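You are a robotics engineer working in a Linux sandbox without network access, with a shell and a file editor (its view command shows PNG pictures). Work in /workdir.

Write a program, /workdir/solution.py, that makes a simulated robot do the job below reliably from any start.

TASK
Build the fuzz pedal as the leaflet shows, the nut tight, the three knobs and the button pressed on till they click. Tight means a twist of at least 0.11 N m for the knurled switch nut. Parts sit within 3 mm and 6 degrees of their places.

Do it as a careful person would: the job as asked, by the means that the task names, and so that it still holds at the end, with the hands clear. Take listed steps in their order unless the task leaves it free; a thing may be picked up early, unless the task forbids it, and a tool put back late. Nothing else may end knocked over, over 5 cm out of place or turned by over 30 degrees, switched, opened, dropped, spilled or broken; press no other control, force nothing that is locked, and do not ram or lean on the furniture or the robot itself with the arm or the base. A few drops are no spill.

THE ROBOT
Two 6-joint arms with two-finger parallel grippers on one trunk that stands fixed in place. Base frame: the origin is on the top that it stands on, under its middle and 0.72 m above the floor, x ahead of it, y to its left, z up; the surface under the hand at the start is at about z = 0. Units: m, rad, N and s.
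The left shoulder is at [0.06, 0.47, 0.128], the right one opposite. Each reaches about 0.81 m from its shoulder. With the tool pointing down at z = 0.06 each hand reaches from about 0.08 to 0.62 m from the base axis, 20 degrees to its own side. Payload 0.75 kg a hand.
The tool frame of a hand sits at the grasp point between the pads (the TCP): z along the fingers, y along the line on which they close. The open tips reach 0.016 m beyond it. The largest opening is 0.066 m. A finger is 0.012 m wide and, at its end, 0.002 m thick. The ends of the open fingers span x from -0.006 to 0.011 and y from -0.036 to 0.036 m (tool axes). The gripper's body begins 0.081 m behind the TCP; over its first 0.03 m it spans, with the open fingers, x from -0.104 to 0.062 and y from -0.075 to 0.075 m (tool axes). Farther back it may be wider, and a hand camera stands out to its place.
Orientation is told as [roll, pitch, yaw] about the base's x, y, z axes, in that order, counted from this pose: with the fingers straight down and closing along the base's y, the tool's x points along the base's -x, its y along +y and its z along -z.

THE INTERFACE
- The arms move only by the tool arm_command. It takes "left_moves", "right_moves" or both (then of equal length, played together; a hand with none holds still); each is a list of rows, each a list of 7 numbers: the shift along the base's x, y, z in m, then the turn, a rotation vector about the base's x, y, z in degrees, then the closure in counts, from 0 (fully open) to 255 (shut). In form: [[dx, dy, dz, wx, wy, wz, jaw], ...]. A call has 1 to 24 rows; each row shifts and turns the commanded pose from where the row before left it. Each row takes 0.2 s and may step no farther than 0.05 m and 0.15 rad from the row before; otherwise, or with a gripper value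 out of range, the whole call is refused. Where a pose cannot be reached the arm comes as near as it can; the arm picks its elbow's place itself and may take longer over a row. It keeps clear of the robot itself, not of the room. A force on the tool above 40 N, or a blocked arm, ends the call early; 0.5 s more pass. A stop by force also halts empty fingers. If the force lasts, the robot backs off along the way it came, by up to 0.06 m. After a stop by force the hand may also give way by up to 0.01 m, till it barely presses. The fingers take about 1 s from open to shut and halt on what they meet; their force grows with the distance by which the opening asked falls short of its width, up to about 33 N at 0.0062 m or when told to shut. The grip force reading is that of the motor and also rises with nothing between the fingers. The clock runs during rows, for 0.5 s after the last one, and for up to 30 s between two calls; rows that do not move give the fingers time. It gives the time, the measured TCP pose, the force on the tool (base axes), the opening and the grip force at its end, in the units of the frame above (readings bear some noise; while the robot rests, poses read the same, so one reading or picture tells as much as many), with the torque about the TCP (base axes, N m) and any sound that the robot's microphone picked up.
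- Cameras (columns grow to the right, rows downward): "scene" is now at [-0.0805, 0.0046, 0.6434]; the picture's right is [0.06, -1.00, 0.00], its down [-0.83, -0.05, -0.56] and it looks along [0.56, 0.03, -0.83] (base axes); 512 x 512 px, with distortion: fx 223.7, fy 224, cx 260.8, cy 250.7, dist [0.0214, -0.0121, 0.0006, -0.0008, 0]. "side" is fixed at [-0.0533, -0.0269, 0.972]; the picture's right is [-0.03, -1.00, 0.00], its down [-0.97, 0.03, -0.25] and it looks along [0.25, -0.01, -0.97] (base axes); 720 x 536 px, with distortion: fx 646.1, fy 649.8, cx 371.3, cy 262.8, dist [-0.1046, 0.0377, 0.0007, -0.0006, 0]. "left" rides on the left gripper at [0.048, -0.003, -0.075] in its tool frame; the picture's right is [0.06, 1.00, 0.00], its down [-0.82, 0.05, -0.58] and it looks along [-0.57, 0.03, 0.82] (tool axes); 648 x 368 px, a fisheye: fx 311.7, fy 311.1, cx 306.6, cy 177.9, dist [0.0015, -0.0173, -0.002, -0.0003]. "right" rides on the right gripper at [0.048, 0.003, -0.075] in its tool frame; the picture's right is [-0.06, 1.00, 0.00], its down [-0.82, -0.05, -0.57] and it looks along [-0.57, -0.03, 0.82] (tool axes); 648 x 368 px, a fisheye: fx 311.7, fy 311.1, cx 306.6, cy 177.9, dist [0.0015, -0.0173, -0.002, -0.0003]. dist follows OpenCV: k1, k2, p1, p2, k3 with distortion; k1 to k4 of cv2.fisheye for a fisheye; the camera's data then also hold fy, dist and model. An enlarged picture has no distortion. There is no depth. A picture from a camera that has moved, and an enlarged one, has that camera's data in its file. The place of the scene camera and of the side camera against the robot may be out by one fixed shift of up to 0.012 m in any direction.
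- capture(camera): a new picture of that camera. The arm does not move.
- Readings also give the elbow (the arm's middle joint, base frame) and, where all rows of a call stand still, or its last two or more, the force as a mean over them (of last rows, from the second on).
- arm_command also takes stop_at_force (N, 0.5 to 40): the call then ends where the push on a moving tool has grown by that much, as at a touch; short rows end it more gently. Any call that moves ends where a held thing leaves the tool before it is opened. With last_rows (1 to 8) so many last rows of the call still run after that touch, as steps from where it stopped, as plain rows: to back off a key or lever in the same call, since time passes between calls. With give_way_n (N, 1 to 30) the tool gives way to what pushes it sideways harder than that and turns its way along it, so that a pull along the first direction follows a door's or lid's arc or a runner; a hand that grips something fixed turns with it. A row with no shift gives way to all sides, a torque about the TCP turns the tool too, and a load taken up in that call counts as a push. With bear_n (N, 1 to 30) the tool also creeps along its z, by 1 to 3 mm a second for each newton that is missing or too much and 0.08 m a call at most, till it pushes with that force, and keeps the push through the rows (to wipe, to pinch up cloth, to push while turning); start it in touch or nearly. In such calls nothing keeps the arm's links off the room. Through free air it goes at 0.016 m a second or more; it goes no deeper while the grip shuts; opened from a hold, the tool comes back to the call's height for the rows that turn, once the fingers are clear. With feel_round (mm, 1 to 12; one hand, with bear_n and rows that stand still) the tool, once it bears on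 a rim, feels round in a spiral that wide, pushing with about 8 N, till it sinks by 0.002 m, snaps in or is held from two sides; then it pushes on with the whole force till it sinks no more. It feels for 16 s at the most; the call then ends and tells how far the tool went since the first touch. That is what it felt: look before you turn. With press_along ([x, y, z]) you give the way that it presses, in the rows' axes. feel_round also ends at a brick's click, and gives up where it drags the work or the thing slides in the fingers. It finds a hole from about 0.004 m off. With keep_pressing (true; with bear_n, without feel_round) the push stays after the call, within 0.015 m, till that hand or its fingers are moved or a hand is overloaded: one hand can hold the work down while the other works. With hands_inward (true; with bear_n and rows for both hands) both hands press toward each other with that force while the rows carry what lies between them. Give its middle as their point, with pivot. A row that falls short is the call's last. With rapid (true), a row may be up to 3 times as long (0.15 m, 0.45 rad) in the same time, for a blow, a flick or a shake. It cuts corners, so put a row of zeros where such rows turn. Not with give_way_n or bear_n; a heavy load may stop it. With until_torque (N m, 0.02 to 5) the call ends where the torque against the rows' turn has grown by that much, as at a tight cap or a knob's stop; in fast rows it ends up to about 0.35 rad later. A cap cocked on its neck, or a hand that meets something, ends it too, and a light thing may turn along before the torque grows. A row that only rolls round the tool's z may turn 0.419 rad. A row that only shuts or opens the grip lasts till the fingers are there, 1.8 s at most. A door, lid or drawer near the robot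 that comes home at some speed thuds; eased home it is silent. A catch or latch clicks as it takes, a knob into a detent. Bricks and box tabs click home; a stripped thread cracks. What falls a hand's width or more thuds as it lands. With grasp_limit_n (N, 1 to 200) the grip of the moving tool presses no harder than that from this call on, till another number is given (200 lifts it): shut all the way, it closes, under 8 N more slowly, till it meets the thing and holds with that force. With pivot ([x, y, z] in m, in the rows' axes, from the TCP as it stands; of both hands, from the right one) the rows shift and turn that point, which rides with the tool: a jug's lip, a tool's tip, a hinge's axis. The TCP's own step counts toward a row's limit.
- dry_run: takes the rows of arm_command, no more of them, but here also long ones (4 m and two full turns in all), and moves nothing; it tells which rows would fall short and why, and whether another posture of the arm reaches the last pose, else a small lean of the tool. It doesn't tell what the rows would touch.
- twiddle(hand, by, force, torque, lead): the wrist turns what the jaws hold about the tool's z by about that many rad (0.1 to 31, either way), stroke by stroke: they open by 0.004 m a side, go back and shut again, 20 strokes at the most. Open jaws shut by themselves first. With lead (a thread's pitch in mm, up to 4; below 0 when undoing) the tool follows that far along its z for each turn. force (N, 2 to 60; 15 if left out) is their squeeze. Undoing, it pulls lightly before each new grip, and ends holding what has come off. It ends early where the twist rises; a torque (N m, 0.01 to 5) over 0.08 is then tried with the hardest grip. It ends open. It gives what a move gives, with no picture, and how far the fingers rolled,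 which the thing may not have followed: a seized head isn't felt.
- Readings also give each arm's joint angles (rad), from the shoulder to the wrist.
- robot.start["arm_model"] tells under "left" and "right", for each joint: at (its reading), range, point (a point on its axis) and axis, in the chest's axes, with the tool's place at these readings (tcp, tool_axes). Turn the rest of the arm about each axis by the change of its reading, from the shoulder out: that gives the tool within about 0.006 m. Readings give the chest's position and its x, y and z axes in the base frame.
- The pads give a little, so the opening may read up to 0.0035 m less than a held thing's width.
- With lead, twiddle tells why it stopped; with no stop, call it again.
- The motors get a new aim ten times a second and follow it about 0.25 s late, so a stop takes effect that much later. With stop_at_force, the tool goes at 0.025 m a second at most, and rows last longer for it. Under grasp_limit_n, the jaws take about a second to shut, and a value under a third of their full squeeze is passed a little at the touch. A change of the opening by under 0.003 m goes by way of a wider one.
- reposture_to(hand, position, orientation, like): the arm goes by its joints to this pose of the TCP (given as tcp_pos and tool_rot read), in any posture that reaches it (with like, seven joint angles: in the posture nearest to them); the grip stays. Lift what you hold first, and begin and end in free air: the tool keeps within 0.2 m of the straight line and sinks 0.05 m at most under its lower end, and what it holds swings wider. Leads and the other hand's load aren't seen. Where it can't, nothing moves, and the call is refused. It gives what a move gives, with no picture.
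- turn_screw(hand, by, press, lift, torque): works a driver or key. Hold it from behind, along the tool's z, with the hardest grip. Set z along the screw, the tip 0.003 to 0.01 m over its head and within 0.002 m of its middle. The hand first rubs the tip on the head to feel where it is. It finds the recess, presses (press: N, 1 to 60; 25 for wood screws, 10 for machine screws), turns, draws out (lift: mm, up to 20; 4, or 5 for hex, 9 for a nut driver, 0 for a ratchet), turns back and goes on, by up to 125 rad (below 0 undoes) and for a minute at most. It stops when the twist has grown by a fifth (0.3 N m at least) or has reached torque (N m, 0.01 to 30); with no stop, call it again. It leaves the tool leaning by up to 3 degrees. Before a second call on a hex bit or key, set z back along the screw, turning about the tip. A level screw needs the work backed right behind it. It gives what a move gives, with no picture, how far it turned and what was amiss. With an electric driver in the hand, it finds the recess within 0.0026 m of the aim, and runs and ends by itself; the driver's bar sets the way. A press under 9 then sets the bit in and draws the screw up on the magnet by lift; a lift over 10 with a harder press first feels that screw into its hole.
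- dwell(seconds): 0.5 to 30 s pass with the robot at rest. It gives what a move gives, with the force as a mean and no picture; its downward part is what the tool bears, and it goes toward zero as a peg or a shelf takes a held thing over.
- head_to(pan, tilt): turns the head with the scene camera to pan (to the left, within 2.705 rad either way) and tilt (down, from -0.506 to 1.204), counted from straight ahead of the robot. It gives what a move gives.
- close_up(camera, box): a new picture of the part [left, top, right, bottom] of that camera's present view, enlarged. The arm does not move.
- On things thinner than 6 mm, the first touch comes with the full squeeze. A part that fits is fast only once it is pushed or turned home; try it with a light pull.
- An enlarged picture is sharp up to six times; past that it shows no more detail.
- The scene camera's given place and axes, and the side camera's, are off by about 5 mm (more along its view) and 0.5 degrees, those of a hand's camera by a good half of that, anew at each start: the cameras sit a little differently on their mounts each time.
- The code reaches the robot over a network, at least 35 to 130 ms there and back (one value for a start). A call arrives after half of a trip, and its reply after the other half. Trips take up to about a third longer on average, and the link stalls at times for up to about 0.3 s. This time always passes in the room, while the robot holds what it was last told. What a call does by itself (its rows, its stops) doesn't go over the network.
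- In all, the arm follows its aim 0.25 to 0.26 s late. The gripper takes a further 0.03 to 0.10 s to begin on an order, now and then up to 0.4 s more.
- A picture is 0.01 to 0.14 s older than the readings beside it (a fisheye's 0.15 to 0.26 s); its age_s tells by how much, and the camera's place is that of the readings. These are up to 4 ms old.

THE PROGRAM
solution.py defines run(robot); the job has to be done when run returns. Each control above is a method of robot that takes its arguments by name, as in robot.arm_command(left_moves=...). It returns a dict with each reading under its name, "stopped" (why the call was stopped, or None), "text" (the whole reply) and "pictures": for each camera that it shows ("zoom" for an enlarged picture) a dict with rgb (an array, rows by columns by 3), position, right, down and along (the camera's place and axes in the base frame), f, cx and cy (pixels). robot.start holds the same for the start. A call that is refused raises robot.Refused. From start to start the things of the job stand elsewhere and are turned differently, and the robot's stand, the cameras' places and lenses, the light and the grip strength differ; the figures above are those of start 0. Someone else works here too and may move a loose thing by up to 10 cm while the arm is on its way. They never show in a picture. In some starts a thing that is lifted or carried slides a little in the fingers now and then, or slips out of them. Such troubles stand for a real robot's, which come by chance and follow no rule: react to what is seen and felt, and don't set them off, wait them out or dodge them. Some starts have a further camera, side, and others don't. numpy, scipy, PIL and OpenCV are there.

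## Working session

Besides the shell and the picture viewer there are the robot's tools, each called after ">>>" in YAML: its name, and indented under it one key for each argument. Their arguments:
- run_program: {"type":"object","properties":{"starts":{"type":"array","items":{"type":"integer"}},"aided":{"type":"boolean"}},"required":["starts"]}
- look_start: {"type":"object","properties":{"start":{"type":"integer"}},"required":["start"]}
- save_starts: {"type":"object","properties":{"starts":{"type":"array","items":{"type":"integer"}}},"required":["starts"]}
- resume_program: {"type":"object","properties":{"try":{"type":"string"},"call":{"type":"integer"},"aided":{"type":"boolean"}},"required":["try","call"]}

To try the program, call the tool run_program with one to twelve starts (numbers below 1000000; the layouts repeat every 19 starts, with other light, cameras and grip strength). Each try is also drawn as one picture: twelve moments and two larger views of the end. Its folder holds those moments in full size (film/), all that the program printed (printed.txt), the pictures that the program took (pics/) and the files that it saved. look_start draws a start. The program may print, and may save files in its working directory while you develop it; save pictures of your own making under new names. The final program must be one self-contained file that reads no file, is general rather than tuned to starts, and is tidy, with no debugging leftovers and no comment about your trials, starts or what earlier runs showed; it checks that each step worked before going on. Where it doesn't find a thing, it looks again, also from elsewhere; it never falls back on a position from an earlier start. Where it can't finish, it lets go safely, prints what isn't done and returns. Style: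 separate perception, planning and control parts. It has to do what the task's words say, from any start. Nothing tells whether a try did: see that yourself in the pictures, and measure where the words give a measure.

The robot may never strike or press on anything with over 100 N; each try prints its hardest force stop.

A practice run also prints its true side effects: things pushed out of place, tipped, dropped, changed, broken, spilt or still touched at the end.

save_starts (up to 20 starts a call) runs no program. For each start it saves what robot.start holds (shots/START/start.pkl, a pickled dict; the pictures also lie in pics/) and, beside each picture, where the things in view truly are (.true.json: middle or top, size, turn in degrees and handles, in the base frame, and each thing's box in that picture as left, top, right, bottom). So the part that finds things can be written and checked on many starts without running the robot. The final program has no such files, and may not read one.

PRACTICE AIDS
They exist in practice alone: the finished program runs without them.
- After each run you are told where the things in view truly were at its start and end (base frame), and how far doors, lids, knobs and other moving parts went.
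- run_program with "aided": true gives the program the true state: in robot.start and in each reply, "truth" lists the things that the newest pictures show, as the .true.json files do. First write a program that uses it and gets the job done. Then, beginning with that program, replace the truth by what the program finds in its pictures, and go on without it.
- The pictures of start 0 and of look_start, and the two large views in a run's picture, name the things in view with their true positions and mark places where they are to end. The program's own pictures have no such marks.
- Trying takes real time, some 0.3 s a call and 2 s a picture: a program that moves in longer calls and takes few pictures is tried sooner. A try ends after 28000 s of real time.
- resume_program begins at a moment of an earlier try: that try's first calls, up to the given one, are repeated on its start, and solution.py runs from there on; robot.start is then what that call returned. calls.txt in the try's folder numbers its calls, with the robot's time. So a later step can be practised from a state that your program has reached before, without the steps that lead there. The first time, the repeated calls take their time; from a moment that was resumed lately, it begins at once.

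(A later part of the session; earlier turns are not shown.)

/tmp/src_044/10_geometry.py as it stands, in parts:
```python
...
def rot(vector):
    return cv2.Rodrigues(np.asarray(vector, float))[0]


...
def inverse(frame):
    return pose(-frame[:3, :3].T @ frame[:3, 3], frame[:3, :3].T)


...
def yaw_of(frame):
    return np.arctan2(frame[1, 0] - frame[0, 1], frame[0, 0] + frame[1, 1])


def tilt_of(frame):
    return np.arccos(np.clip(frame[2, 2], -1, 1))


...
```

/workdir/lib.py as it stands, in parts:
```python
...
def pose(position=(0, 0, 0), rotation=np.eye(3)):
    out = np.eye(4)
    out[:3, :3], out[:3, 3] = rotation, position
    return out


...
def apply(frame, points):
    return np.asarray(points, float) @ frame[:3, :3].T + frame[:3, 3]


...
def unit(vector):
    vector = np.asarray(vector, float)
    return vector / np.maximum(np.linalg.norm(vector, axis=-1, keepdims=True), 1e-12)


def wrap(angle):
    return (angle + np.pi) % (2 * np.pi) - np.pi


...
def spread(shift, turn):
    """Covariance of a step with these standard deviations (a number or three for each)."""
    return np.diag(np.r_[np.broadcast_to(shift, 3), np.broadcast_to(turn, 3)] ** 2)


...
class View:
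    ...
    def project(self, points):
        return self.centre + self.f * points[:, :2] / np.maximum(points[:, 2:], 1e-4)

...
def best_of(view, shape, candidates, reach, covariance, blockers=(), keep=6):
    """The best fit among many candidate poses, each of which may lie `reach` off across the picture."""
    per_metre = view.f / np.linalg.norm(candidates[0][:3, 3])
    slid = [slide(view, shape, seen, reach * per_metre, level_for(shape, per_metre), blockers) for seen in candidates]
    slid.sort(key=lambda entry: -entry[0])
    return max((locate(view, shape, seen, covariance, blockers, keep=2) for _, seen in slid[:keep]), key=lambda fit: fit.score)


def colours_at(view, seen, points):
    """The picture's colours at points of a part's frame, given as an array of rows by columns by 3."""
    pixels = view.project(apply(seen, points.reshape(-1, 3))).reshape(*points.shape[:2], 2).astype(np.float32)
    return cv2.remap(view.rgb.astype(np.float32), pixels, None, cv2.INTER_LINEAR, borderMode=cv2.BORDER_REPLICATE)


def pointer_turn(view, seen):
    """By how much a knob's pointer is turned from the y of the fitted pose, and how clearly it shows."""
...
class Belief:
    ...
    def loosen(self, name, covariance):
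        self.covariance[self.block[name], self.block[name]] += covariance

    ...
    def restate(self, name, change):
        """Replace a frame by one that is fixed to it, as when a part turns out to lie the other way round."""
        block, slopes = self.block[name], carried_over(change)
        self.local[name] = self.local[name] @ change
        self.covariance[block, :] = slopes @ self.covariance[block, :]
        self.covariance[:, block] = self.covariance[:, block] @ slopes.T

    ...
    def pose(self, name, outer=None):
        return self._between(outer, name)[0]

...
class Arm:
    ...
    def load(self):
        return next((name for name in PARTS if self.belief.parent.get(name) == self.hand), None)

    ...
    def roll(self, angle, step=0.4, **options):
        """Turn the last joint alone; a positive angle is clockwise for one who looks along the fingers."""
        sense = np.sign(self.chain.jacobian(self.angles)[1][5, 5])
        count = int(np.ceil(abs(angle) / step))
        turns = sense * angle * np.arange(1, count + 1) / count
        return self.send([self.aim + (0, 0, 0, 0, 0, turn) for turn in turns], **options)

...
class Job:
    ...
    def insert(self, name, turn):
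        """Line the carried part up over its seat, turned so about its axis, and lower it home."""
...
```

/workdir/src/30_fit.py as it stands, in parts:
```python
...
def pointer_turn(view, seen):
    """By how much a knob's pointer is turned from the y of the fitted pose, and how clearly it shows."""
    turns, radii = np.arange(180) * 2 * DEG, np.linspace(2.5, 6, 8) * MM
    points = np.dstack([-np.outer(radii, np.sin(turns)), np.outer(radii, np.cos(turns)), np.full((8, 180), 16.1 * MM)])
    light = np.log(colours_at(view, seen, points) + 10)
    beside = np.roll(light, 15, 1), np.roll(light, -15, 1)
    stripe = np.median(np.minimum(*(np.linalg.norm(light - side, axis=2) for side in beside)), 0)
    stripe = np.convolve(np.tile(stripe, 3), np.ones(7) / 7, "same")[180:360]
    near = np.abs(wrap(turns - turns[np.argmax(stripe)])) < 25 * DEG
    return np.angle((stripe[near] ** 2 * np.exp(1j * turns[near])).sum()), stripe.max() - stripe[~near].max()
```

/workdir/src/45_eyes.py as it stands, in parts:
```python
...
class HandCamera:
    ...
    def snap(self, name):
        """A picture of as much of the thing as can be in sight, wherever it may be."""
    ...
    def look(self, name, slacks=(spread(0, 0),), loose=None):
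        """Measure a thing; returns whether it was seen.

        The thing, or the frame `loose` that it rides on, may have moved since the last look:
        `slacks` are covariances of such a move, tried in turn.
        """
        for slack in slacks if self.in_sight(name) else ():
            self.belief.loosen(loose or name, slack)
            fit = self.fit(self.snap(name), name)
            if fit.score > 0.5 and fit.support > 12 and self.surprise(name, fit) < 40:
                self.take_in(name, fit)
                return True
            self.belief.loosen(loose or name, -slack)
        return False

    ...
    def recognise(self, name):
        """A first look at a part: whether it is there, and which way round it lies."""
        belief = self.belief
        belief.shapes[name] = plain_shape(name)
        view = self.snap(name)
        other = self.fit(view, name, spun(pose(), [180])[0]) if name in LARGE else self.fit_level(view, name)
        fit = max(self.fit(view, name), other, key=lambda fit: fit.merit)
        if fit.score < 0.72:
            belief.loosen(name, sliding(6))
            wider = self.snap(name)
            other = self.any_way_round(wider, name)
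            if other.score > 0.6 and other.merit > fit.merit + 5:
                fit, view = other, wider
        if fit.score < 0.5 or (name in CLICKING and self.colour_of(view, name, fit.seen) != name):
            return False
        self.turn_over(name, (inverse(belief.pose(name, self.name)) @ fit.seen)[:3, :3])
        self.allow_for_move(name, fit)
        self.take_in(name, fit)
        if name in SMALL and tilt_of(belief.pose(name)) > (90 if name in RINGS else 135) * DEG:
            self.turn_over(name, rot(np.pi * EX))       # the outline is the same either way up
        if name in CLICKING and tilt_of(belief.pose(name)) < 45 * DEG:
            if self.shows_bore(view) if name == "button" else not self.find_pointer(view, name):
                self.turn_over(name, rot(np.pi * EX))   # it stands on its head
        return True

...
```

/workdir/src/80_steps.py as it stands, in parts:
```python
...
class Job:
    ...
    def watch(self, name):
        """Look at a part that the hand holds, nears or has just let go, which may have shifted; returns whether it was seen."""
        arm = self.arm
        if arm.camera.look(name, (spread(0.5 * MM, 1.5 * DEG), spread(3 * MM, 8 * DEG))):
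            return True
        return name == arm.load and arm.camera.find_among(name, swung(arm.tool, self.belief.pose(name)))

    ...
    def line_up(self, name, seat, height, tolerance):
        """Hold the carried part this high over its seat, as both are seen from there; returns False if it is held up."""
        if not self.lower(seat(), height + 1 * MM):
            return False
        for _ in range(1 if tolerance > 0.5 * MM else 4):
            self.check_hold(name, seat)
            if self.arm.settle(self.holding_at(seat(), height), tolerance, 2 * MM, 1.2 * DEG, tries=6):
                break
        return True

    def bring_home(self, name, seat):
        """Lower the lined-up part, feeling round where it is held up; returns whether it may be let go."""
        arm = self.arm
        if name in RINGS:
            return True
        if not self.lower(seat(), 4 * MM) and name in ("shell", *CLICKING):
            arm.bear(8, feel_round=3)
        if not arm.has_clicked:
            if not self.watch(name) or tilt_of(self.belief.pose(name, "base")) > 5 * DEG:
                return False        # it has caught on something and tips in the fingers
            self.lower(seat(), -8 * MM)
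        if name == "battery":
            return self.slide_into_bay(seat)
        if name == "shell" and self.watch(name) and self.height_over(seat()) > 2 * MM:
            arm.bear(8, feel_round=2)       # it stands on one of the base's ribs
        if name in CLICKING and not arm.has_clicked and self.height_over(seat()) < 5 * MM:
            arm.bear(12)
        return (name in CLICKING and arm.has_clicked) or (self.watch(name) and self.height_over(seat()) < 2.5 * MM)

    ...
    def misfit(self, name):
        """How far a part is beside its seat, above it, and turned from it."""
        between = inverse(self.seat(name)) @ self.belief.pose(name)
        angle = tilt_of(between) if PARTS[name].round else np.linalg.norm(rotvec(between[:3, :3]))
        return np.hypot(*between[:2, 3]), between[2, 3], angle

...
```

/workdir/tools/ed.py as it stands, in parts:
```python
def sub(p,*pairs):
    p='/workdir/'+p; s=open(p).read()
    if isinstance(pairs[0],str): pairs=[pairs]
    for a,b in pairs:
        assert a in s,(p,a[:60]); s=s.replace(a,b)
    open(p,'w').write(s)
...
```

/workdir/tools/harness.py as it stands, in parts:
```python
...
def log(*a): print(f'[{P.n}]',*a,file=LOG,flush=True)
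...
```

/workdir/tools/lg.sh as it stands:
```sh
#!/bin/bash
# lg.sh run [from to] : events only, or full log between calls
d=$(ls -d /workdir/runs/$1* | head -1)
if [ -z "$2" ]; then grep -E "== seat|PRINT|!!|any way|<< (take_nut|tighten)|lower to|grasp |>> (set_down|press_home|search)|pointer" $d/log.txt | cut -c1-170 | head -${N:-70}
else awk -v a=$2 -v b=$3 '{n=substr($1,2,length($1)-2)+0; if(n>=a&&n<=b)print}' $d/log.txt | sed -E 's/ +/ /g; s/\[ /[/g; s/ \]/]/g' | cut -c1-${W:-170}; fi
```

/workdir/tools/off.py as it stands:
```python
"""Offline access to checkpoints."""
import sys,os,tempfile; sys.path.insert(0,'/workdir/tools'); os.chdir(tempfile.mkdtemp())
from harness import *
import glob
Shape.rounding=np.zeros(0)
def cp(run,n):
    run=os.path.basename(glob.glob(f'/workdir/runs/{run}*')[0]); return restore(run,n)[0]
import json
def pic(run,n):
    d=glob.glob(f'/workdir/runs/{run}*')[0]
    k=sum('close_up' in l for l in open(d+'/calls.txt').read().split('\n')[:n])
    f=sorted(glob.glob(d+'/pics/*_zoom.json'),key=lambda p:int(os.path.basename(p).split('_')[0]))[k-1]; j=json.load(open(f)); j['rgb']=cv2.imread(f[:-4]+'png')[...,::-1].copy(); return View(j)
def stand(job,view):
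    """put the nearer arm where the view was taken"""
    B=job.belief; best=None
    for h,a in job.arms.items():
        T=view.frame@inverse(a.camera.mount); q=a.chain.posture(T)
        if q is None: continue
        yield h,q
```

View /workdir/v/a.jpg

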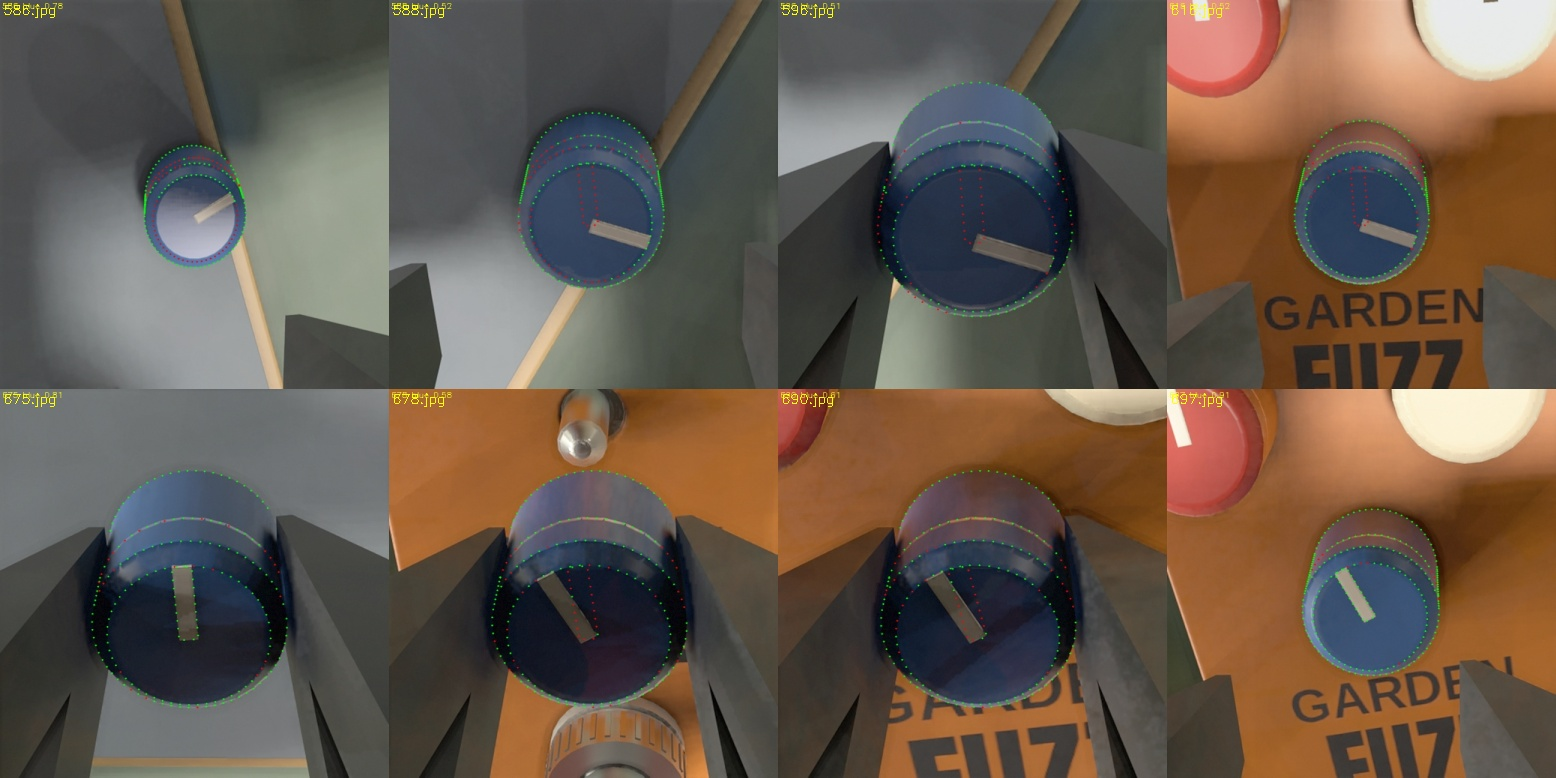

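```bash
cd /workdir && for r in runs/04[0-5]_*; do echo "$(basename $r) $(grep -E 'lined up washer|== seat washer' $r/log.txt | sed -E 's/ +/ /g; s/\[ /[/g; s/ \]/]/g; s/lined up washer//; s/== seat washer clicked False/SEAT/' | awk 'NR>=2' | cut -c1-105 | head -2 | tr '\n' '|')"; done
```

```text
040_start25 [248]  True [-0.1 0. 11.2 -0.1 -0. -0.1] true [-0.7 0. 12. 0. 0. -179.] tilt 0|[254] SEAT [-1. 0.3 0.1 0. -0.1 -90.] true [-0.7 0. 1. 0. 0. -176.] tilt 0 True|
040_start31 [260]  True [-0.2 -0.2 13.6 -0.2 0.1 0.3] true [-1.2 0.7 15. 0. 0. 147.] tilt 0|[266] SEAT [-0.5 0.6 0.1 0. 0.1 -119.8] true [-1.7 -0.1 1. 0. 0. 148.] tilt 0 True|
040_start38 [336]  True [0.2 0. 13.4 -0.7 -0.4 -0.2] true [0.4 -0.4 14. 0. 0. 165.] tilt 1|[342] SEAT [-0.9 0.4 0.1 0. -0. -105.1] true [-1. -0.1 1. 0. 0. 160.] tilt 0 True|
040_start39 [229]  True [0.2 0.2 14.4 0.1 0.1 -0.1] true [0. -0.1 16. 0. 0. -148.] tilt 0|[235] SEAT [-0.2 -0. 0.2 -0. -0.1 -60.1] true [0. -0.1 1. 0. 0. -143.] tilt 0 True|
040_start40 [272]  True [0.1 -0.2 13.5 0.1 0. -0.1] true [1. -1. 15. 0. 0. -90.] tilt 0|[278] SEAT [-0.1 0.5 0.1 -0. -0. -0.2] true [0. 0. 1. 0. 0. -99.] tilt 0 True|
040_start41 [259]  True [0.1 -0.4 12.3 -0. 0.3 0.1] true [-1. -0.1 13. 0. 0. -73.] tilt 1|[265] SEAT [0.4 -0.4 -0.3 0. 0.2 15.] true [0.9 -1.3 1. 0. 0. -71.] tilt 0 True|
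041_start42 [252]  True [0.1 0.2 12.7 0.1 0. -0.1] true [0.4 -0.8 14. 0. 0. 44.] tilt 1|[258] SEAT [-0.2 -0.1 0.2 0.1 0. 134.9] true [-1. -0.4 1. 0. 0. 44.] tilt 0 True|
041_start43 [223]  True [-0.3 -0. 12.5 0.2 0.4 -0.1] true [0.3 -0. 14. 0. 0. -76.] tilt 2|[229] SEAT [0.2 -0.4 0.1 -0. -0.1 14.8] true [0.3 -0. 1. 0. 0. -77.] tilt 0 True|
041_start45 [267]  True [0.1 -0.5 13.1 -0.2 0.1 -0.] true [0.7 -2. 14. 0. 0. -58.] tilt 0|[273] SEAT [-0.2 0.2 0.1 -0.1 -0. 30.1] true [0.7 0. 1. 0. 0. -61.] tilt 0 True|
041_start46 [230]  True [-0.2 -0.4 12.6 0. -0.1 0.1] true [0. -1. 14. 0. 0. 60.] tilt 0|[236] SEAT [0.3 1.2 0.1 0.1 0.1 150.1] true [1. 1. 1. 0. 0. 57.] tilt 0 True|
041_start47 [211]  True [0.4 -0.2 14.8 0.1 -0.3 -0.] true [0.3 -0. 16. 0. 0. -164.] tilt 0|[217] SEAT [-0.6 -0.4 0.2 -0. -0.1 -75.] true [-0.7 0. 1. 0. 0. -159.] tilt 0 True|
041_start48 [283]  True [0.3 -0.1 12.3 -0.1 -0. 0.2] true [1. 0. 13. 0. 0. 180.] tilt 1|[289] SEAT [-0.3 0.1 0.1 0. -0.1 -89.6] true [1. 0. 1. 0. 0. -174.] tilt 0 True|
042_start49 [358]  True [-0.1 -0.4 13.2 -0.2 0. 0.] true [-0.9 -1.3 15. 0. 0. -14.] tilt 0|[364] SEAT [0.1 0.3 0.4 0.2 -0. 75.3] true [0.1 0.4 1. 0. 0. 0.] tilt 0 True|
042_start51 
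042_start52 [481]  True [-0.1 0. 13.4 -0. 0.1 -0.2] true [-1.4 0.6 14. 0. 0. -47.] tilt 0|[490] SEAT [-0.3 0.1 9.6 8.3 -34.4 -90.3] true [-0.5 0.1 10. 0. 0. -50.] tilt 32 False|
042_start53 
042_start54 [444]  True [0.4 -0. 13.3 0. -0.3 -0.1] true [-0.3 -0.1 14. 0. 0. 81.] tilt 0|[450] SEAT [-0.5 0. 0.1 -0. 0.1 149.9] true [-0.3 -0.1 1. 0. 0. 79.] tilt 0 True|
042_start55 [551]  True [0.2 -0.2 12.8 -0.1 0.1 0.3] true [0.7 -1. 14. 0. 0. -90.] tilt 0|[557] SEAT [0. -0.3 0.1 0. -0. 0.3] true [0.7 -1. 1. 0. 0. -93.] tilt 0 True|
043_start53 
044_start51 [276]  True [-0.1 -0.1 12.9 -0.1 -0. -0.1] true [-0.6 -0. 14. 0. 0. -105.] tilt 0|[282] SEAT [-0.2 -0.2 0.2 0. -0. -15.3] true [0.4 -0. 1. 0. 0. -107.] tilt 0 True|
044_start53 [236]  True [-0.1 0.1 11.8 -0.5 0.4 0.2] true [-0. 0.9 13. 0. 0. -8.] tilt 1|[242] SEAT [0.5 0.4 0.1 0.1 -0. 75.2] true [-0. 0.9 1. 0. 0. -9.] tilt 0 True|
044_start54 [284]  True [-0.2 -0.5 13.1 -0.3 0.2 -0.1] true [0.4 -0.4 14. 0. 0. 121.] tilt 1|[290] SEAT [0.1 1.3 0.3 -0. -0.1 -150.] true [0.7 0.9 1. 0. 0. 121.] tilt 0 True|
044_start56 [226]  True [0.1 0.1 13.4 -0.4 0.2 -0.1] true [-0.1 -1.3 14. 0. 0. -163.] tilt 1|[232] SEAT [-0.7 -0.5 0.3 0. -0.1 -75.1] true [-0.1 -1.3 1. 0. 0. -161.] tilt 0 True|
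044_start68 [230]  True [-0.1 0.9 13.2 -0.3 0.2 0.1] true [-1.4 0.6 14. 0. 0. -30.] tilt 1|[237] SEAT [0.1 -0.2 9.7 -31.6 -16.9 58.2] true [-0.5 0.1 10. 0. 0. -32.] tilt 34 False|
044_start71 [239]  True [-0.1 0. 12.5 -0.5 0.2 -0.1] true [0.1 0.1 14. 0. 0. -176.] tilt 1|[245] SEAT [-0.2 0.4 0.1 -0. -0.1 -90.1] true [0.1 0.1 1. 0. 0. -177.] tilt 0 True|
045_start57 [188]  True [0.2 0.1 13.6 0.1 -0.1 -0.1] true [0.4 -0.2 14. 0. 0. -166.] tilt 0|[194] SEAT [-0.1 -0.2 0.1 0. -0. -75.1] true [0.4 -0.2 1. 0. 0. -167.] tilt 0 True|
045_start58 [257]  True [0.3 0.4 13.1 -0.1 0. 0.] true [1.4 -2. 14. 0. 0. 149.] tilt 0|[266] SEAT [-0.2 0. 9.4 33.9 1.3 53.2] true [-0.6 -1. 10. 0. 0. 154.] tilt 33 False|
045_start59 [243]  True [0.4 0.1 13.2 -0.4 0.4 0.1] true [-0.6 2. 14. 0. 0. -73.] tilt 1|[252] SEAT [0. -0.3 9.8 4.8 -48.4 -172.1] true [-0.7 1. 10. 0. 0. -72.] tilt 32 False|
045_start61 [221]  True [0.2 0. 12.5 -0.2 0. 0.1] true [0.3 1.4 13. 0. 0. 59.] tilt 1|[227] SEAT [0.4 0.7 -0.1 12.7 6.1 149.6] true [0.3 1.4 1. 0. 0. 58.] tilt 0 False|
045_start62 [235]  True [0.1 -0.1 12.7 -0. 0.2 0.1] true [2. 0. 14. 0. 0. 165.] tilt 0|[241] SEAT [-0.4 -0.3 0.1 0. -0.1 -105.] true [1. -1. 1. 0. 0. 180.] tilt 0 True|
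045_start64 [223]  True [-0.2 0.5 12.9 -0.1 0.3 -0.] true [2. 0. 14. 0. 0. -179.] tilt 1|[229] SEAT [-0.7 -0.3 0.1 0. -0.1 -90.1] true [0. -1. 1. 0. 0. -176.] tilt 0 True|
045_start66 [255]  True [0.6 0.8 13.8 0.3 -0.2 0.2] true [2. 0.8 14. 0. 0. -161.] tilt 1|[264] SEAT [0.3 -0.1 9.1 20.9 28.6 89.2] true [1. -0.1 10. 0. 0. -161.] tilt 32 False|
045_start72 [235]  True [-0.2 0.2 13.7 -0.7 0.3 0.1] true [-0. 0.9 15. 0. 0. -18.] tilt 1|[241] SEAT [-0.1 -0.7 0.1 0.1 0. 75.1] true [0.3 -0.4 1. 0. 0. -31.] tilt 0 True|
045_start75 [290]  True [0.2 -0.1 12.7 -0. 0.1 -0.2] true [1.7 1. 14. 0. 0. -164.] tilt 0|[296] SEAT [-0.4 0.2 0.1 0. -0.1 -75.1] true [0.7 1. 1. 0. 0. -165.] tilt 0 True|
045_start87 [247]  True [-0.1 0.3 12.5 -0.3 0.2 -0.1] true [0.3 1. 13. 0. 0. -164.] tilt 1|[253] SEAT [-0.5 -0.4 0.1 -0. -0.1 -75.1] true [-0.7 0. 1. 0. 0. -159.] tilt 0 True|
```

```bash
cd /workdir && W=160 tools/lg.sh 045_start58 244 267
```

```text
[244] fit shell 0.84 138 chi 0 f457 innov [-0.5 0.6 0.1 0.1 0. -0.1] sd [1.5 1.4 0.8 0.2 0.3 1.1] 1.3s
[245] fit switch 0.79 16 chi 1 f1767 innov [0.2 -0.2 -0.5 0.2 0. 0.1] sd [1.3 0.4 0.4 0.2 0.2 1.8] 0.1s
[246] fit washer 0.82 75 chi 0 f1764 innov [0. 0. -0. 0. -0. -0.] sd [0.5 0.5 0.6 1.5 1.5 8.1] 0.2s
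[247] t=364 r 3 [-1.7 -2. -3.2] p [300.4 5.2 56.3] F [5.0, 10.0, 1.4] Tz 0.06 w 19.3 25.9 
[248] t=366 r 3 [3.4 0.9 3.7] p [301.5 5.3 59.4] F [-5.0, -7.3, -2.9] Tz 0.03 w 19.3 26.6 
[249] fit shell 0.83 137 chi 0 f456 innov [-0. 0.1 0.2 0.1 0. -0.] sd [1.5 1.3 0.8 0.2 0.2 1.1] 0.2s
[250] fit switch 0.78 17 chi 1 f1769 innov [0.3 -0. -0.3 0.2 -0. 0.2] sd [1.3 0.4 0.4 0.2 0.2 1.8] 0.2s
[251] fit washer 0.83 74 chi 0 f1764 innov [0. 0. -0. 0. -0. 0.] sd [0.5 0.5 0.6 1.5 1.5 8.3] 0.3s
[252] t=368 r 3 [-2.8 1.3 -1.3] p [301.9 5.3 59.7] F [-0.7, -2.0, -0.5] Tz 0.02 w 19.3 25.7 
[253] t=369 r 3 [-0.7 -0.8 -1.7] p [301.5 6.5 59.7] F [3.3, 7.6, 2.6] Tz 0.02 w 19.3 25.9 
[254] t=370 r 3 [2.3 -0.5 1.2] p [302.6 5.9 59.6] F [2.9, 5.5, 1.8] Tz -0.05 w 19.3 26.0 
[255] t=371 r 3 [-1.3 0.3 -0.1] p [302.5 6. 59.5] F [-0.2, 0.2, -0.5] Tz 0.03 w 19.3 26.2 
[256] t=372 r 3 [-1. 0.3 0.] p [302.3 5.8 59.6] F [5.6, 9.9, 2.7] Tz -0.04 w 19.3 26.3 
[257] t=373 r 3 [-0.3 0.9 0.7] p [302.1 6.1 59.5] F [2.9, 4.2, 0.9] Tz -0.01 w 19.3 26.0 
[257] lined up washer True [0.3 0.4 13.1 -0.1 0. 0.] true [1.4 -2. 14. 0. 0. 149.] tilt 0
[258] t=374 r 2 [1.5 -0.3 0.1] p [302. 6.2 59.5] F [-1.5, 0.0, -1.0] Tz 0.0 w 19.3 25.7 
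[259] t=376 r 1 [0. 0. 0.] p [301.6 6.4 59.6] F [-1.6, -3.1, -0.6] Tz 0.04 w 26.2 0.0 
[260] t=378 r 7 [-5.3 -6.7 48.5] p [297.2 -0.9 96.8] F [1.4, 1.8, -7.0] Tz 0.02 w 26.2 0.1 
[261] fit shell 0.83 191 chi 1 f498 innov [-0.2 0.7 0.1 0. 0.4 -0.1] sd [1.8 1.7 1.1 0.3 0.3 1.1] 0.5s
[262] fit switch 0.89 20 chi 2 f1688 innov [0.3 0. -0.8 0.3 -0. 0.2] sd [1.3 0.5 0.5 0.2 0.2 1.8] 0.1s
[263] fit washer 0.23 30 chi 10 f1612 innov [0.1 -0.5 8.2 7.8 7.5 0.1] sd [1.4 1.5 4.1 4.3 4.3 9.3] 0.1s
[264] fit washer 0.21 27 chi 10 f1433 innov [1.2 0.2 11.7 -18.4 0.5 0.2] sd [3.3 3.3 5.1 9. 9. 12.2] 0.2s
[264] >> find_among washer
[266] fit washer 0.82 87 chi 0 f1508 innov [-0.1 -0.2 0.1 -0. -0. 0.] sd [2.3 2.8 3.9 6. 7. 9.] 0.4s
[266] << find_among True
[266] PRINT the washer does not sit right; taking it up again
[266] == seat washer clicked False [-0.2 0. 9.4 33.9 1.3 53.2] true [-0.6 -1. 10. 0. 0. 154.] tilt 33 False
[266] == step washer t=378
[266] >> pick washer
[266] grasp washer ('left', 'cost 2.9 open 35 z in part', array([-0.17, -0.3 , -0.94]), 'cam side', array([-0.9, -0.4])) 2.2s
[267] t=387 r 17 [-33.5 -450.9 91.8] p [263.4 -448.5 206.1] F [1.3, 0.4, -5.2] Tz 0.01 w 26.2 0.0 
```

```bash
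cd /workdir && cat > tools/knobset.py <<'E'
import sys; sys.path.insert(0,'/workdir/tools')
from off import *
import re
out=[]
for d in sorted(glob.glob('/workdir/runs/04[1-5]_*')):
    run=os.path.basename(d); seen=set()
    for l in open(d+'/log.txt'):
        m=re.match(r'\[(\d+)\]\s+fit (red|cream|blue) (\S+)',l)
        if not m or m[1] in seen: continue
        seen.add(m[1])
        try: v=pic(run,int(m[1]))
        except Exception as e: continue
        ray=unit(v.ray(v.size/2))[0]; R=v.frame[:3,:3].T
        c=[pose(ray*dist-R@np.array([0,0,.008]),R) for dist in np.geomspace(.085,.2,12)]
        f=best_of(v,PLAIN_KNOB,c,.008,spread(3*MM,3*DEG),(),2)
        t,cl=lib.pointer_turn(v,f.seen)
        px=v.project(apply(f.seen,np.array([[0,0,.016]])))[0]
        out.append((run,int(m[1]),m[2],float(m[3]),f.score,f.seen,t,cl))
    print(run,len(out),flush=True)
pickle.dump(out,open('/workdir/v/knobset.pkl','wb'))
E
timeout 560 python3 tools/knobset.py | tail -3
```

```text
045_start72 688
045_start75 712
045_start87 736
```

```bash
cd /workdir && cat > /tmp/k.py <<'E'
import sys; sys.path.insert(0,'/workdir/tools')
from off import *
S=pickle.load(open('/workdir/v/knobset.pkl','rb'))
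cl=np.array([s[7] for s in S]); print(len(S),np.percentile(cl,[0,1,2,5,10,25,50]).round(2))
low=sorted(S,key=lambda s:s[7])[:24]; tiles=[]
for s in low:
    v=pic(s[0],s[1]); im=v.rgb[...,::-1].copy()
    p=v.project(apply(s[5],np.array([[0,0,.016],[-.009*np.sin(s[6]),.009*np.cos(s[6]),.016]]))).astype(int)
    ring=v.project(apply(s[5],np.array([[.007*np.cos(a),.007*np.sin(a),.016] for a in np.arange(24)*np.pi/12]))).astype(int)
    for q in ring: cv2.circle(im,tuple(q),1,(0,255,0),-1)
    cv2.circle(im,tuple(p[1]),4,(0,0,255),-1)
    r=190; im=cv2.copyMakeBorder(im,r,r,r,r,0)[p[0][1]:p[0][1]+2*r,p[0][0]:p[0][0]+2*r]; im=cv2.resize(im,(260,260))
    cv2.putText(im,f'{s[0][:3]}_{s[0][9:]} {s[1]} c{s[7]:.2f} s{s[4]:.2f}',(2,14),0,.5,(0,255,255),1); tiles.append(im)
cv2.imwrite('/workdir/v/a.jpg',np.vstack([np.hstack(tiles[i:i+6]) for i in range(0,24,6)]))
E
python3 /tmp/k.py
```

```text
736 [0.   0.01 0.02 0.09 0.59 1.13 1.54]
```

View /workdir/v/a.jpg

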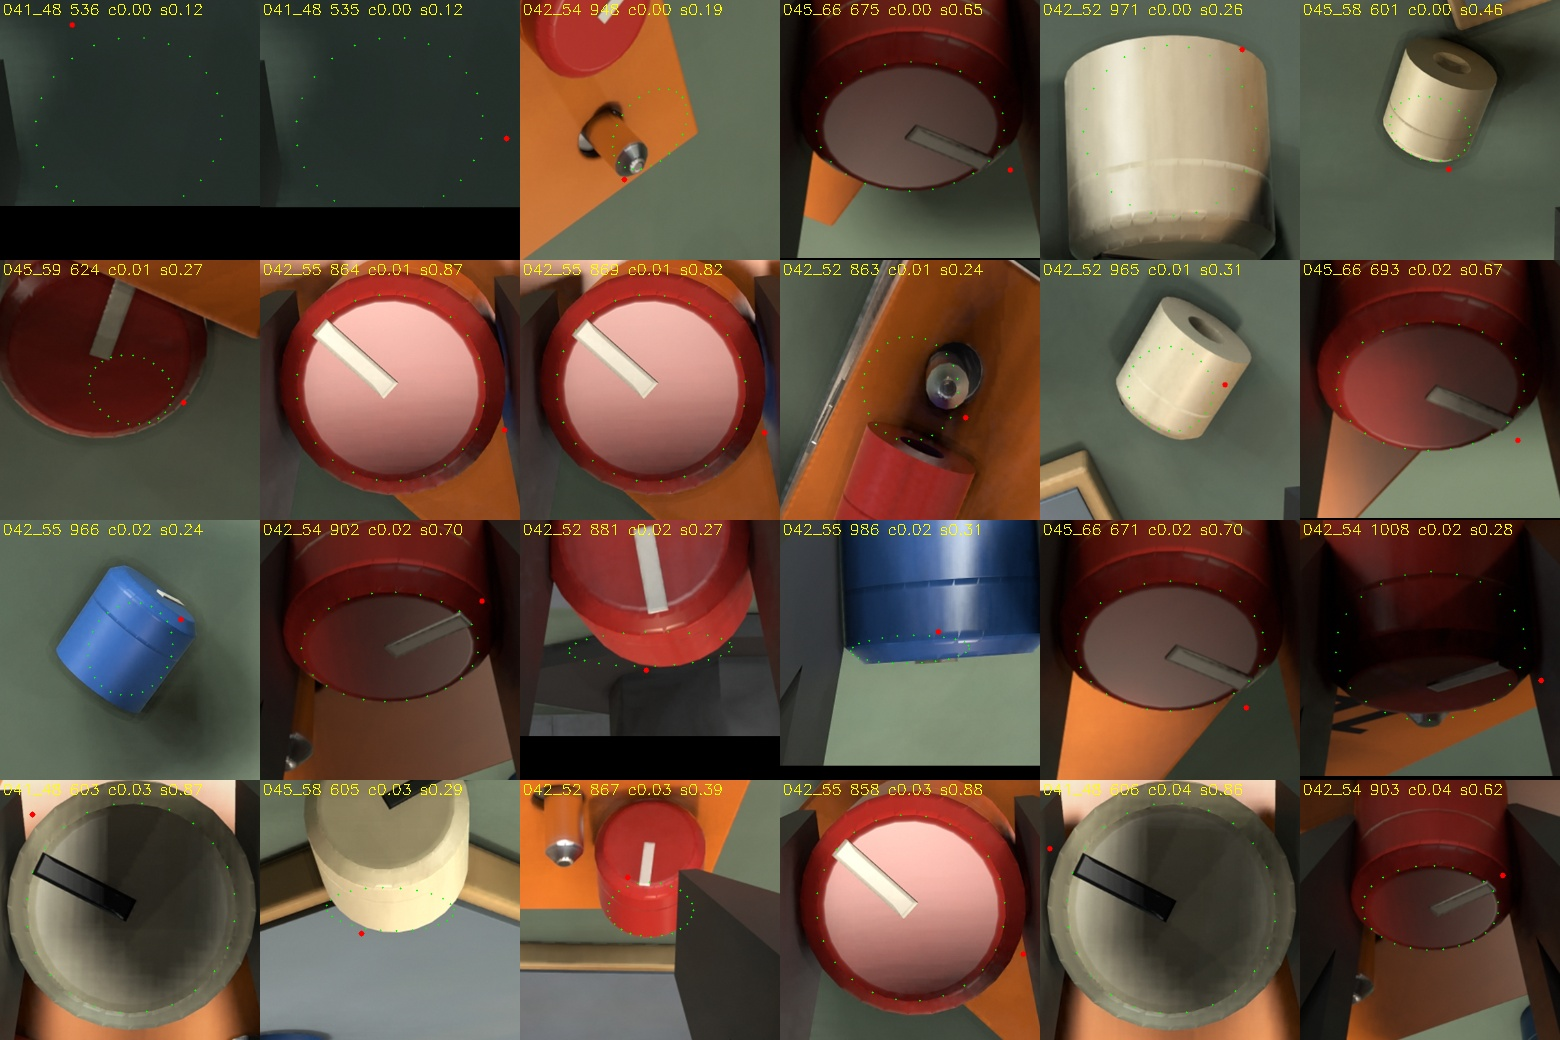

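```bash
cd /workdir && cat > /tmp/k.py <<'E'
import sys; sys.path.insert(0,'/workdir/tools')
from off import *
S=pickle.load(open('/workdir/v/knobset.pkl','rb'))
def pointer2(view, seen):
    turns, radii = np.arange(180) * 2 * DEG, np.linspace(2, 6, 9) * MM
    along, across = np.c_[-np.sin(turns), np.cos(turns), 0 * turns], np.c_[np.cos(turns), np.sin(turns), 0 * turns]
    left, middle, right = (np.log(colours_at(view, seen, radii[:, None, None] * along + side * MM * across + 16.1 * MM * EZ) + 10) for side in (-1.5, 0, 1.5))
    stripe = np.linalg.norm(2 * middle - left - right, axis=2) - np.linalg.norm(left - right, axis=2)
    stripe = np.median(stripe, 0).clip(0) / 2
    stripe = np.convolve(np.tile(stripe, 3), np.ones(7) / 7, "same")[180:360]
    near = np.abs(wrap(turns - turns[np.argmax(stripe)])) < 25 * DEG
    return np.angle((stripe[near] ** 2 * np.exp(1j * turns[near])).sum()), stripe.max() - stripe[~near].max()
R=[]
for s in S:
    v=pic(s[0],s[1]); t,c=pointer2(v,s[5]); R.append((*s[:6],t,c,s[6],s[7]))
pickle.dump(R,open('/workdir/v/knobset2.pkl','wb'))
good=[r for r in R if r[4]>.55]; bad=[r for r in R if r[4]<=.55]
print(len(good),'new',np.percentile([r[7] for r in good],[0,1,2,5,10,25,50]).round(2),'old',np.percentile([r[9] for r in good],[0,1,2,5,10,25,50]).round(2))
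print(len(bad),np.sort([r[7] for r in bad]).round(2))
print('diff',np.percentile([abs(wrap(r[6]-r[8]))/DEG for r in good if r[9]>.5],[50,90,99,100]).round(1))
low=sorted(good,key=lambda s:s[7])[:24]; tiles=[]
for s in low:
    v=pic(s[0],s[1]); im=v.rgb[...,::-1].copy()
    p=v.project(apply(s[5],np.array([[0,0,.016],[-.008*np.sin(s[6]),.008*np.cos(s[6]),.016]]))).astype(int)
    ring=v.project(apply(s[5],np.array([[.007*np.cos(a),.007*np.sin(a),.016] for a in np.arange(24)*np.pi/12]))).astype(int)
    for q in ring: cv2.circle(im,tuple(q),1,(0,255,0),-1)
    cv2.circle(im,tuple(p[1]),4,(255,255,0),-1)
    r=190; im=cv2.copyMakeBorder(im,r,r,r,r,0)[p[0][1]:p[0][1]+2*r,p[0][0]:p[0][0]+2*r]; im=cv2.resize(im,(260,260))
    cv2.putText(im,f'{s[0][:3]}_{s[0][9:]} {s[1]} c{s[7]:.2f} s{s[4]:.2f}',(2,14),0,.5,(0,255,255),1); tiles.append(im)
cv2.imwrite('/workdir/v/a.jpg',np.vstack([np.hstack(tiles[i:i+6]) for i in range(0,24,6)]))
E
python3 /tmp/k.py
```

```text
698 new [0.02 0.21 0.37 0.79 1.13 1.4  1.66] old [0.   0.03 0.1  0.51 0.9  1.2  1.57]
38 [0.   0.   0.   0.   0.   0.   0.   0.   0.   0.01 0.01 0.01 0.01 0.01 0.03 0.03 0.03 0.04 0.04 0.05 0.05 0.06 0.07 0.11 0.15 0.2  0.2  0.23 0.26 0.29 0.36 0.37 0.49 0.51 0.58 0.84 1.28 1.48]
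diff [0.2 0.7 2.1 2.9]
```

View /workdir/v/a.jpg

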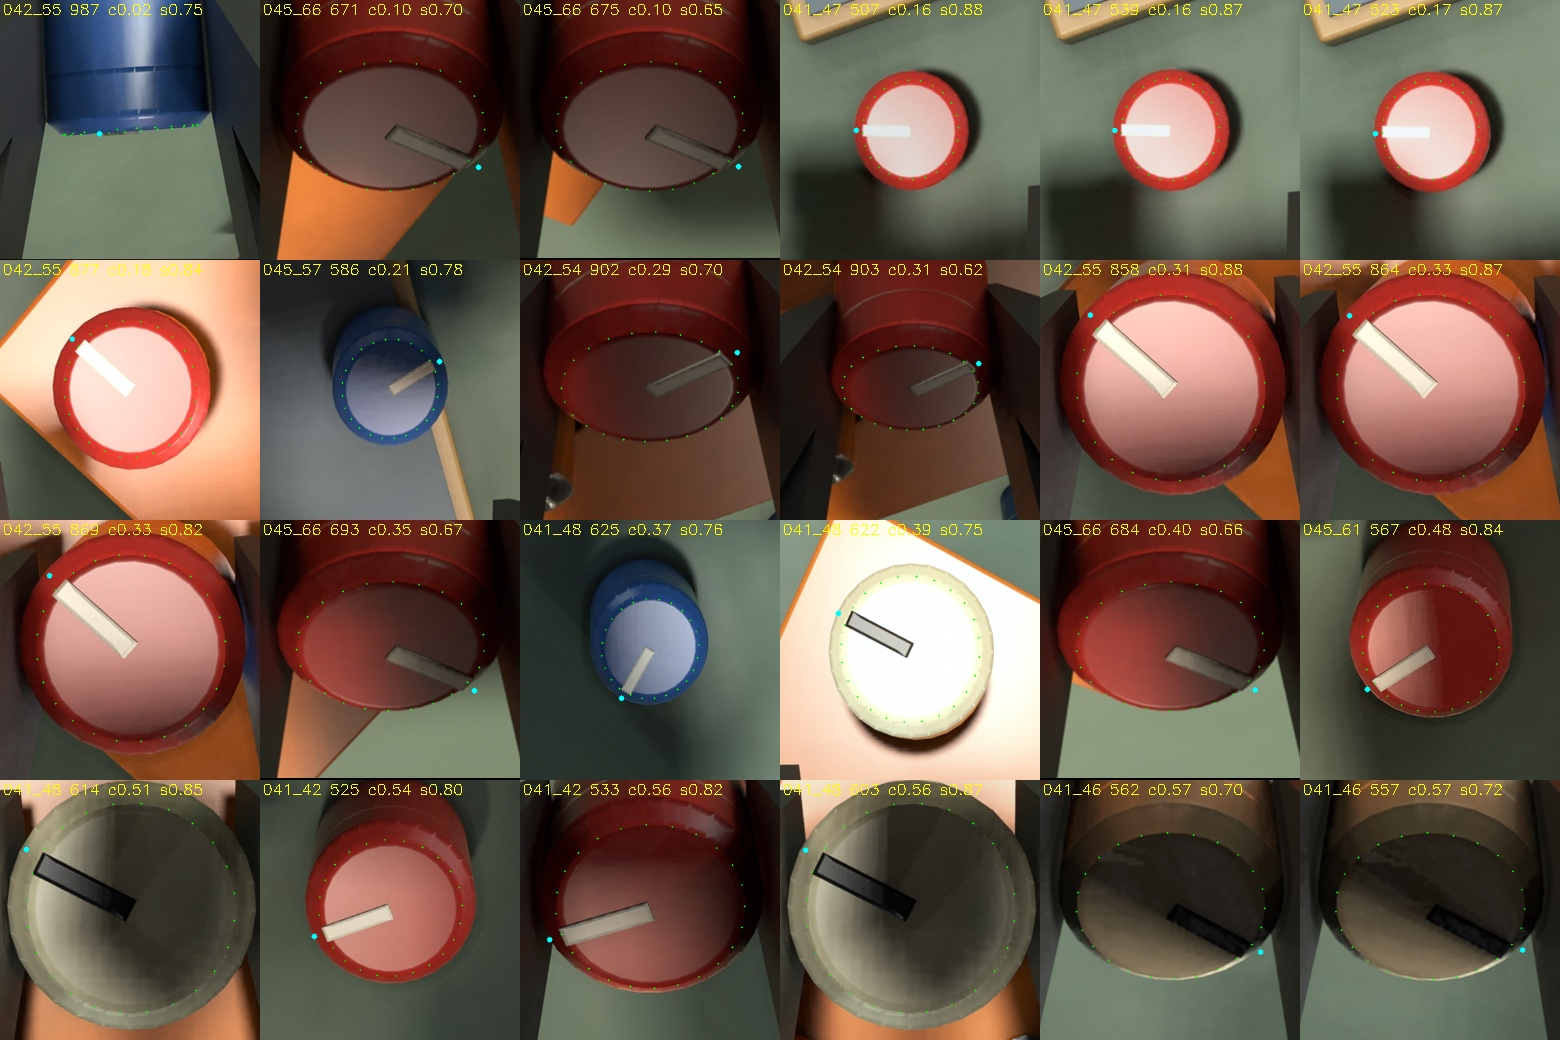

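```bash
cd /workdir && cp -r src /tmp/src_045 && cat tools/ed.py && python3 - <<'E'
import sys; sys.path.insert(0,'tools')
from ed import *
sub('src/30_fit.py','''    turns, radii = np.arange(180) * 2 * DEG, np.linspace(2.5, 6, 8) * MM
    points = np.dstack([-np.outer(radii, np.sin(turns)), np.outer(radii, np.cos(turns)), np.full((8, 180), 16.1 * MM)])
    light = np.log(colours_at(view, seen, points) + 10)
    beside = np.roll(light, 15, 1), np.roll(light, -15, 1)
    stripe = np.median(np.minimum(*(np.linalg.norm(light - side, axis=2) for side in beside)), 0)
    stripe = np.convolve(np.tile(stripe, 3), np.ones(7) / 7, "same")[180:360]
''','''    turns = np.arange(180) * 2 * DEG
    across = np.c_[np.cos(turns), np.sin(turns), 0 * turns]
    spokes = np.linspace(2, 6, 9)[:, None, None] * np.cross(EZ, across) + 16.1 * EZ
    left, middle, right = (np.log(colours_at(view, seen, (spokes + side * across) * MM) + 10) for side in (-1.5, 0, 1.5))
    stripe = np.linalg.norm(2 * middle - left - right, axis=2) - np.linalg.norm(left - right, axis=2)   # blind to shading
    stripe = np.convolve(np.tile(np.median(stripe, 0).clip(0) / 2, 3), np.ones(7) / 7, "same")[180:360]
''')
sub('src/45_eyes.py','''            fit = self.fit(self.snap(name), name)
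            if fit.score > 0.5 and fit.support > 12''','''            view = self.snap(name)
            fit = self.fit(view, name)
            if name in SHAFTS and self.follow_pointer(view, name, fit):
                fit = self.fit(view, name)
            if fit.score > 0.5 and fit.support > 12''')
s=open('src/45_eyes.py').read().rstrip('\n')
s+='''

    def follow_pointer(self, view, name, fit):
        """Keep up with a knob that has turned by more than a fit of its edges follows; returns whether it had."""
        if self.belief.shapes[name] is PLAIN_KNOB or fit.score < 0.4 or unit(fit.seen[:3, 3]) @ fit.seen[:3, 2] > -0.25:
            return False
        turn, clarity = pointer_turn(view, fit.seen)
        if clarity < 0.08 or abs(turn) < 4 * DEG:
            return False
        turn += yaw_of(inverse(self.belief.pose(name, self.name)) @ fit.seen)
        self.belief.restate(name, pose(rotation=rot(turn * EZ)))
        self.belief.loosen(name, spread(0, np.array([0, 0, 3]) * DEG))
        return True


'''
open('src/45_eyes.py','w').write(s)
sub('src/80_steps.py','''            if not self.watch(name) or tilt_of(self.belief.pose(name, "base")) > 5 * DEG:
                return False        # it has caught on something and tips in the fingers''','''            if not self.watch(name) or self.misfit(name)[2] > 5 * DEG:
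                return False        # it has caught on something, or has turned in the fingers''')
sub('src/80_steps.py','for _ in range(1 if tolerance > 0.5 * MM else 4):','for _ in range(1 if tolerance > 0.5 * MM else 6):')
E
cat src/10_geometry.py | sed -n 1,100p; grep -n "PLAIN_KNOB\|plain_shape" src/*.py
```

```text
def sub(p,*pairs):
    p='/workdir/'+p; s=open(p).read()
    if isinstance(pairs[0],str): pairs=[pairs]
    for a,b in pairs:
        assert a in s,(p,a[:60]); s=s.replace(a,b)
    open(p,'w').write(s)
def between(p,a,b,new):
    p='/workdir/'+p; s=open(p).read(); i=s.index(a); j=s.index(b,i) if b else len(s); open(p,'w').write(s[:i]+new+s[j:])
# ======================================================================================
# Geometry
# ======================================================================================

def rot(vector):
    return cv2.Rodrigues(np.asarray(vector, float))[0]


def rotvec(matrix):
    return cv2.Rodrigues(np.array(matrix, float))[0][:, 0]


def pose(position=(0, 0, 0), rotation=np.eye(3)):
    out = np.eye(4)
    out[:3, :3], out[:3, 3] = rotation, position
    return out


def inverse(frame):
    return pose(-frame[:3, :3].T @ frame[:3, 3], frame[:3, :3].T)


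def apply(frame, points):
    return np.asarray(points, float) @ frame[:3, :3].T + frame[:3, 3]


def nudged(frame, step):
    """The frame shifted by step[:3] and turned by step[3:], both in its own axes."""
    return frame @ pose(step[:3], rot(step[3:]))


def offset(frame, other):
    """The step that `nudged` needs to bring `frame` to `other`."""
    between = inverse(frame) @ other
    return np.r_[between[:3, 3], rotvec(between[:3, :3])]


def shifted(frame, shift):
    """The frame moved along the outer axes."""
    return pose(frame[:3, 3] + shift, frame[:3, :3])


def spun(frame, turns):
    """The frame turned about its own z by each of these angles (degrees)."""
    return [frame @ pose(rotation=rot(turn * DEG * EZ)) for turn in turns]


def blend(first, second, share):
    turn = rotvec(second[:3, :3] @ first[:3, :3].T)
    return pose(first[:3, 3] + share * (second[:3, 3] - first[:3, 3]), rot(share * turn) @ first[:3, :3])


def skew(v):
    return np.array([[0, -v[2], v[1]], [v[2], 0, -v[0]], [-v[1], v[0], 0]])


def unit(vector):
    vector = np.asarray(vector, float)
    return vector / np.maximum(np.linalg.norm(vector, axis=-1, keepdims=True), 1e-12)


def wrap(angle):
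    return (angle + np.pi) % (2 * np.pi) - np.pi


def yaw_of(frame):
    return np.arctan2(frame[1, 0] - frame[0, 1], frame[0, 0] + frame[1, 1])


def tilt_of(frame):
    return np.arccos(np.clip(frame[2, 2], -1, 1))


def levelled(frame):
    """The frame laid flat on the table."""
    return pose((*frame[:2, 3], 0), rot(yaw_of(frame) * EZ))


def spread(shift, turn):
    """Covariance of a step with these standard deviations (a number or three for each)."""
    return np.diag(np.r_[np.broadcast_to(shift, 3), np.broadcast_to(turn, 3)] ** 2)


def sliding(amount):
    """Covariance of a slide over a level surface by about this many millimetres and degrees."""
    return spread(np.array([amount, amount, 0]) * MM, np.array([0, 0, amount]) * DEG)


def carried_over(between):
    """Matrix that turns a small step of a frame into the step of `frame @ between`."""
    back = between[:3, :3].T
    return np.block([[back, -back @ skew(between[:3, 3])], [np.zeros((3, 3)), back]])


src/25_parts.py:187:PLAIN_KNOB = knob_shape(pointer=False)
src/25_parts.py:191:def plain_shape(name):
src/25_parts.py:193:    return PLAIN_KNOB if name in SHAFTS else PARTS[name].shape
src/40_survey.py:213:        shape, view, back = plain_shape(name), table.view_of(point), inverse(table.camera)
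src/40_survey.py:263:                    self.enter(name, plain_shape(name), frame, spread(3.5 * MM, np.array([tilt, tilt, 4]) * DEG), camera, 4 * MM)
src/45_eyes.py:169:        belief.shapes[name] = plain_shape(name)
src/45_eyes.py:217:        if self.belief.shapes[name] is PLAIN_KNOB or fit.score < 0.4 or unit(fit.seen[:3, 3]) @ fit.seen[:3, 2] > -0.25:
src/80_steps.py:205:        self.belief.shapes[name] = plain_shape(name)
src/80_steps.py:424:        self.belief.shapes[name] = plain_shape(name)
```

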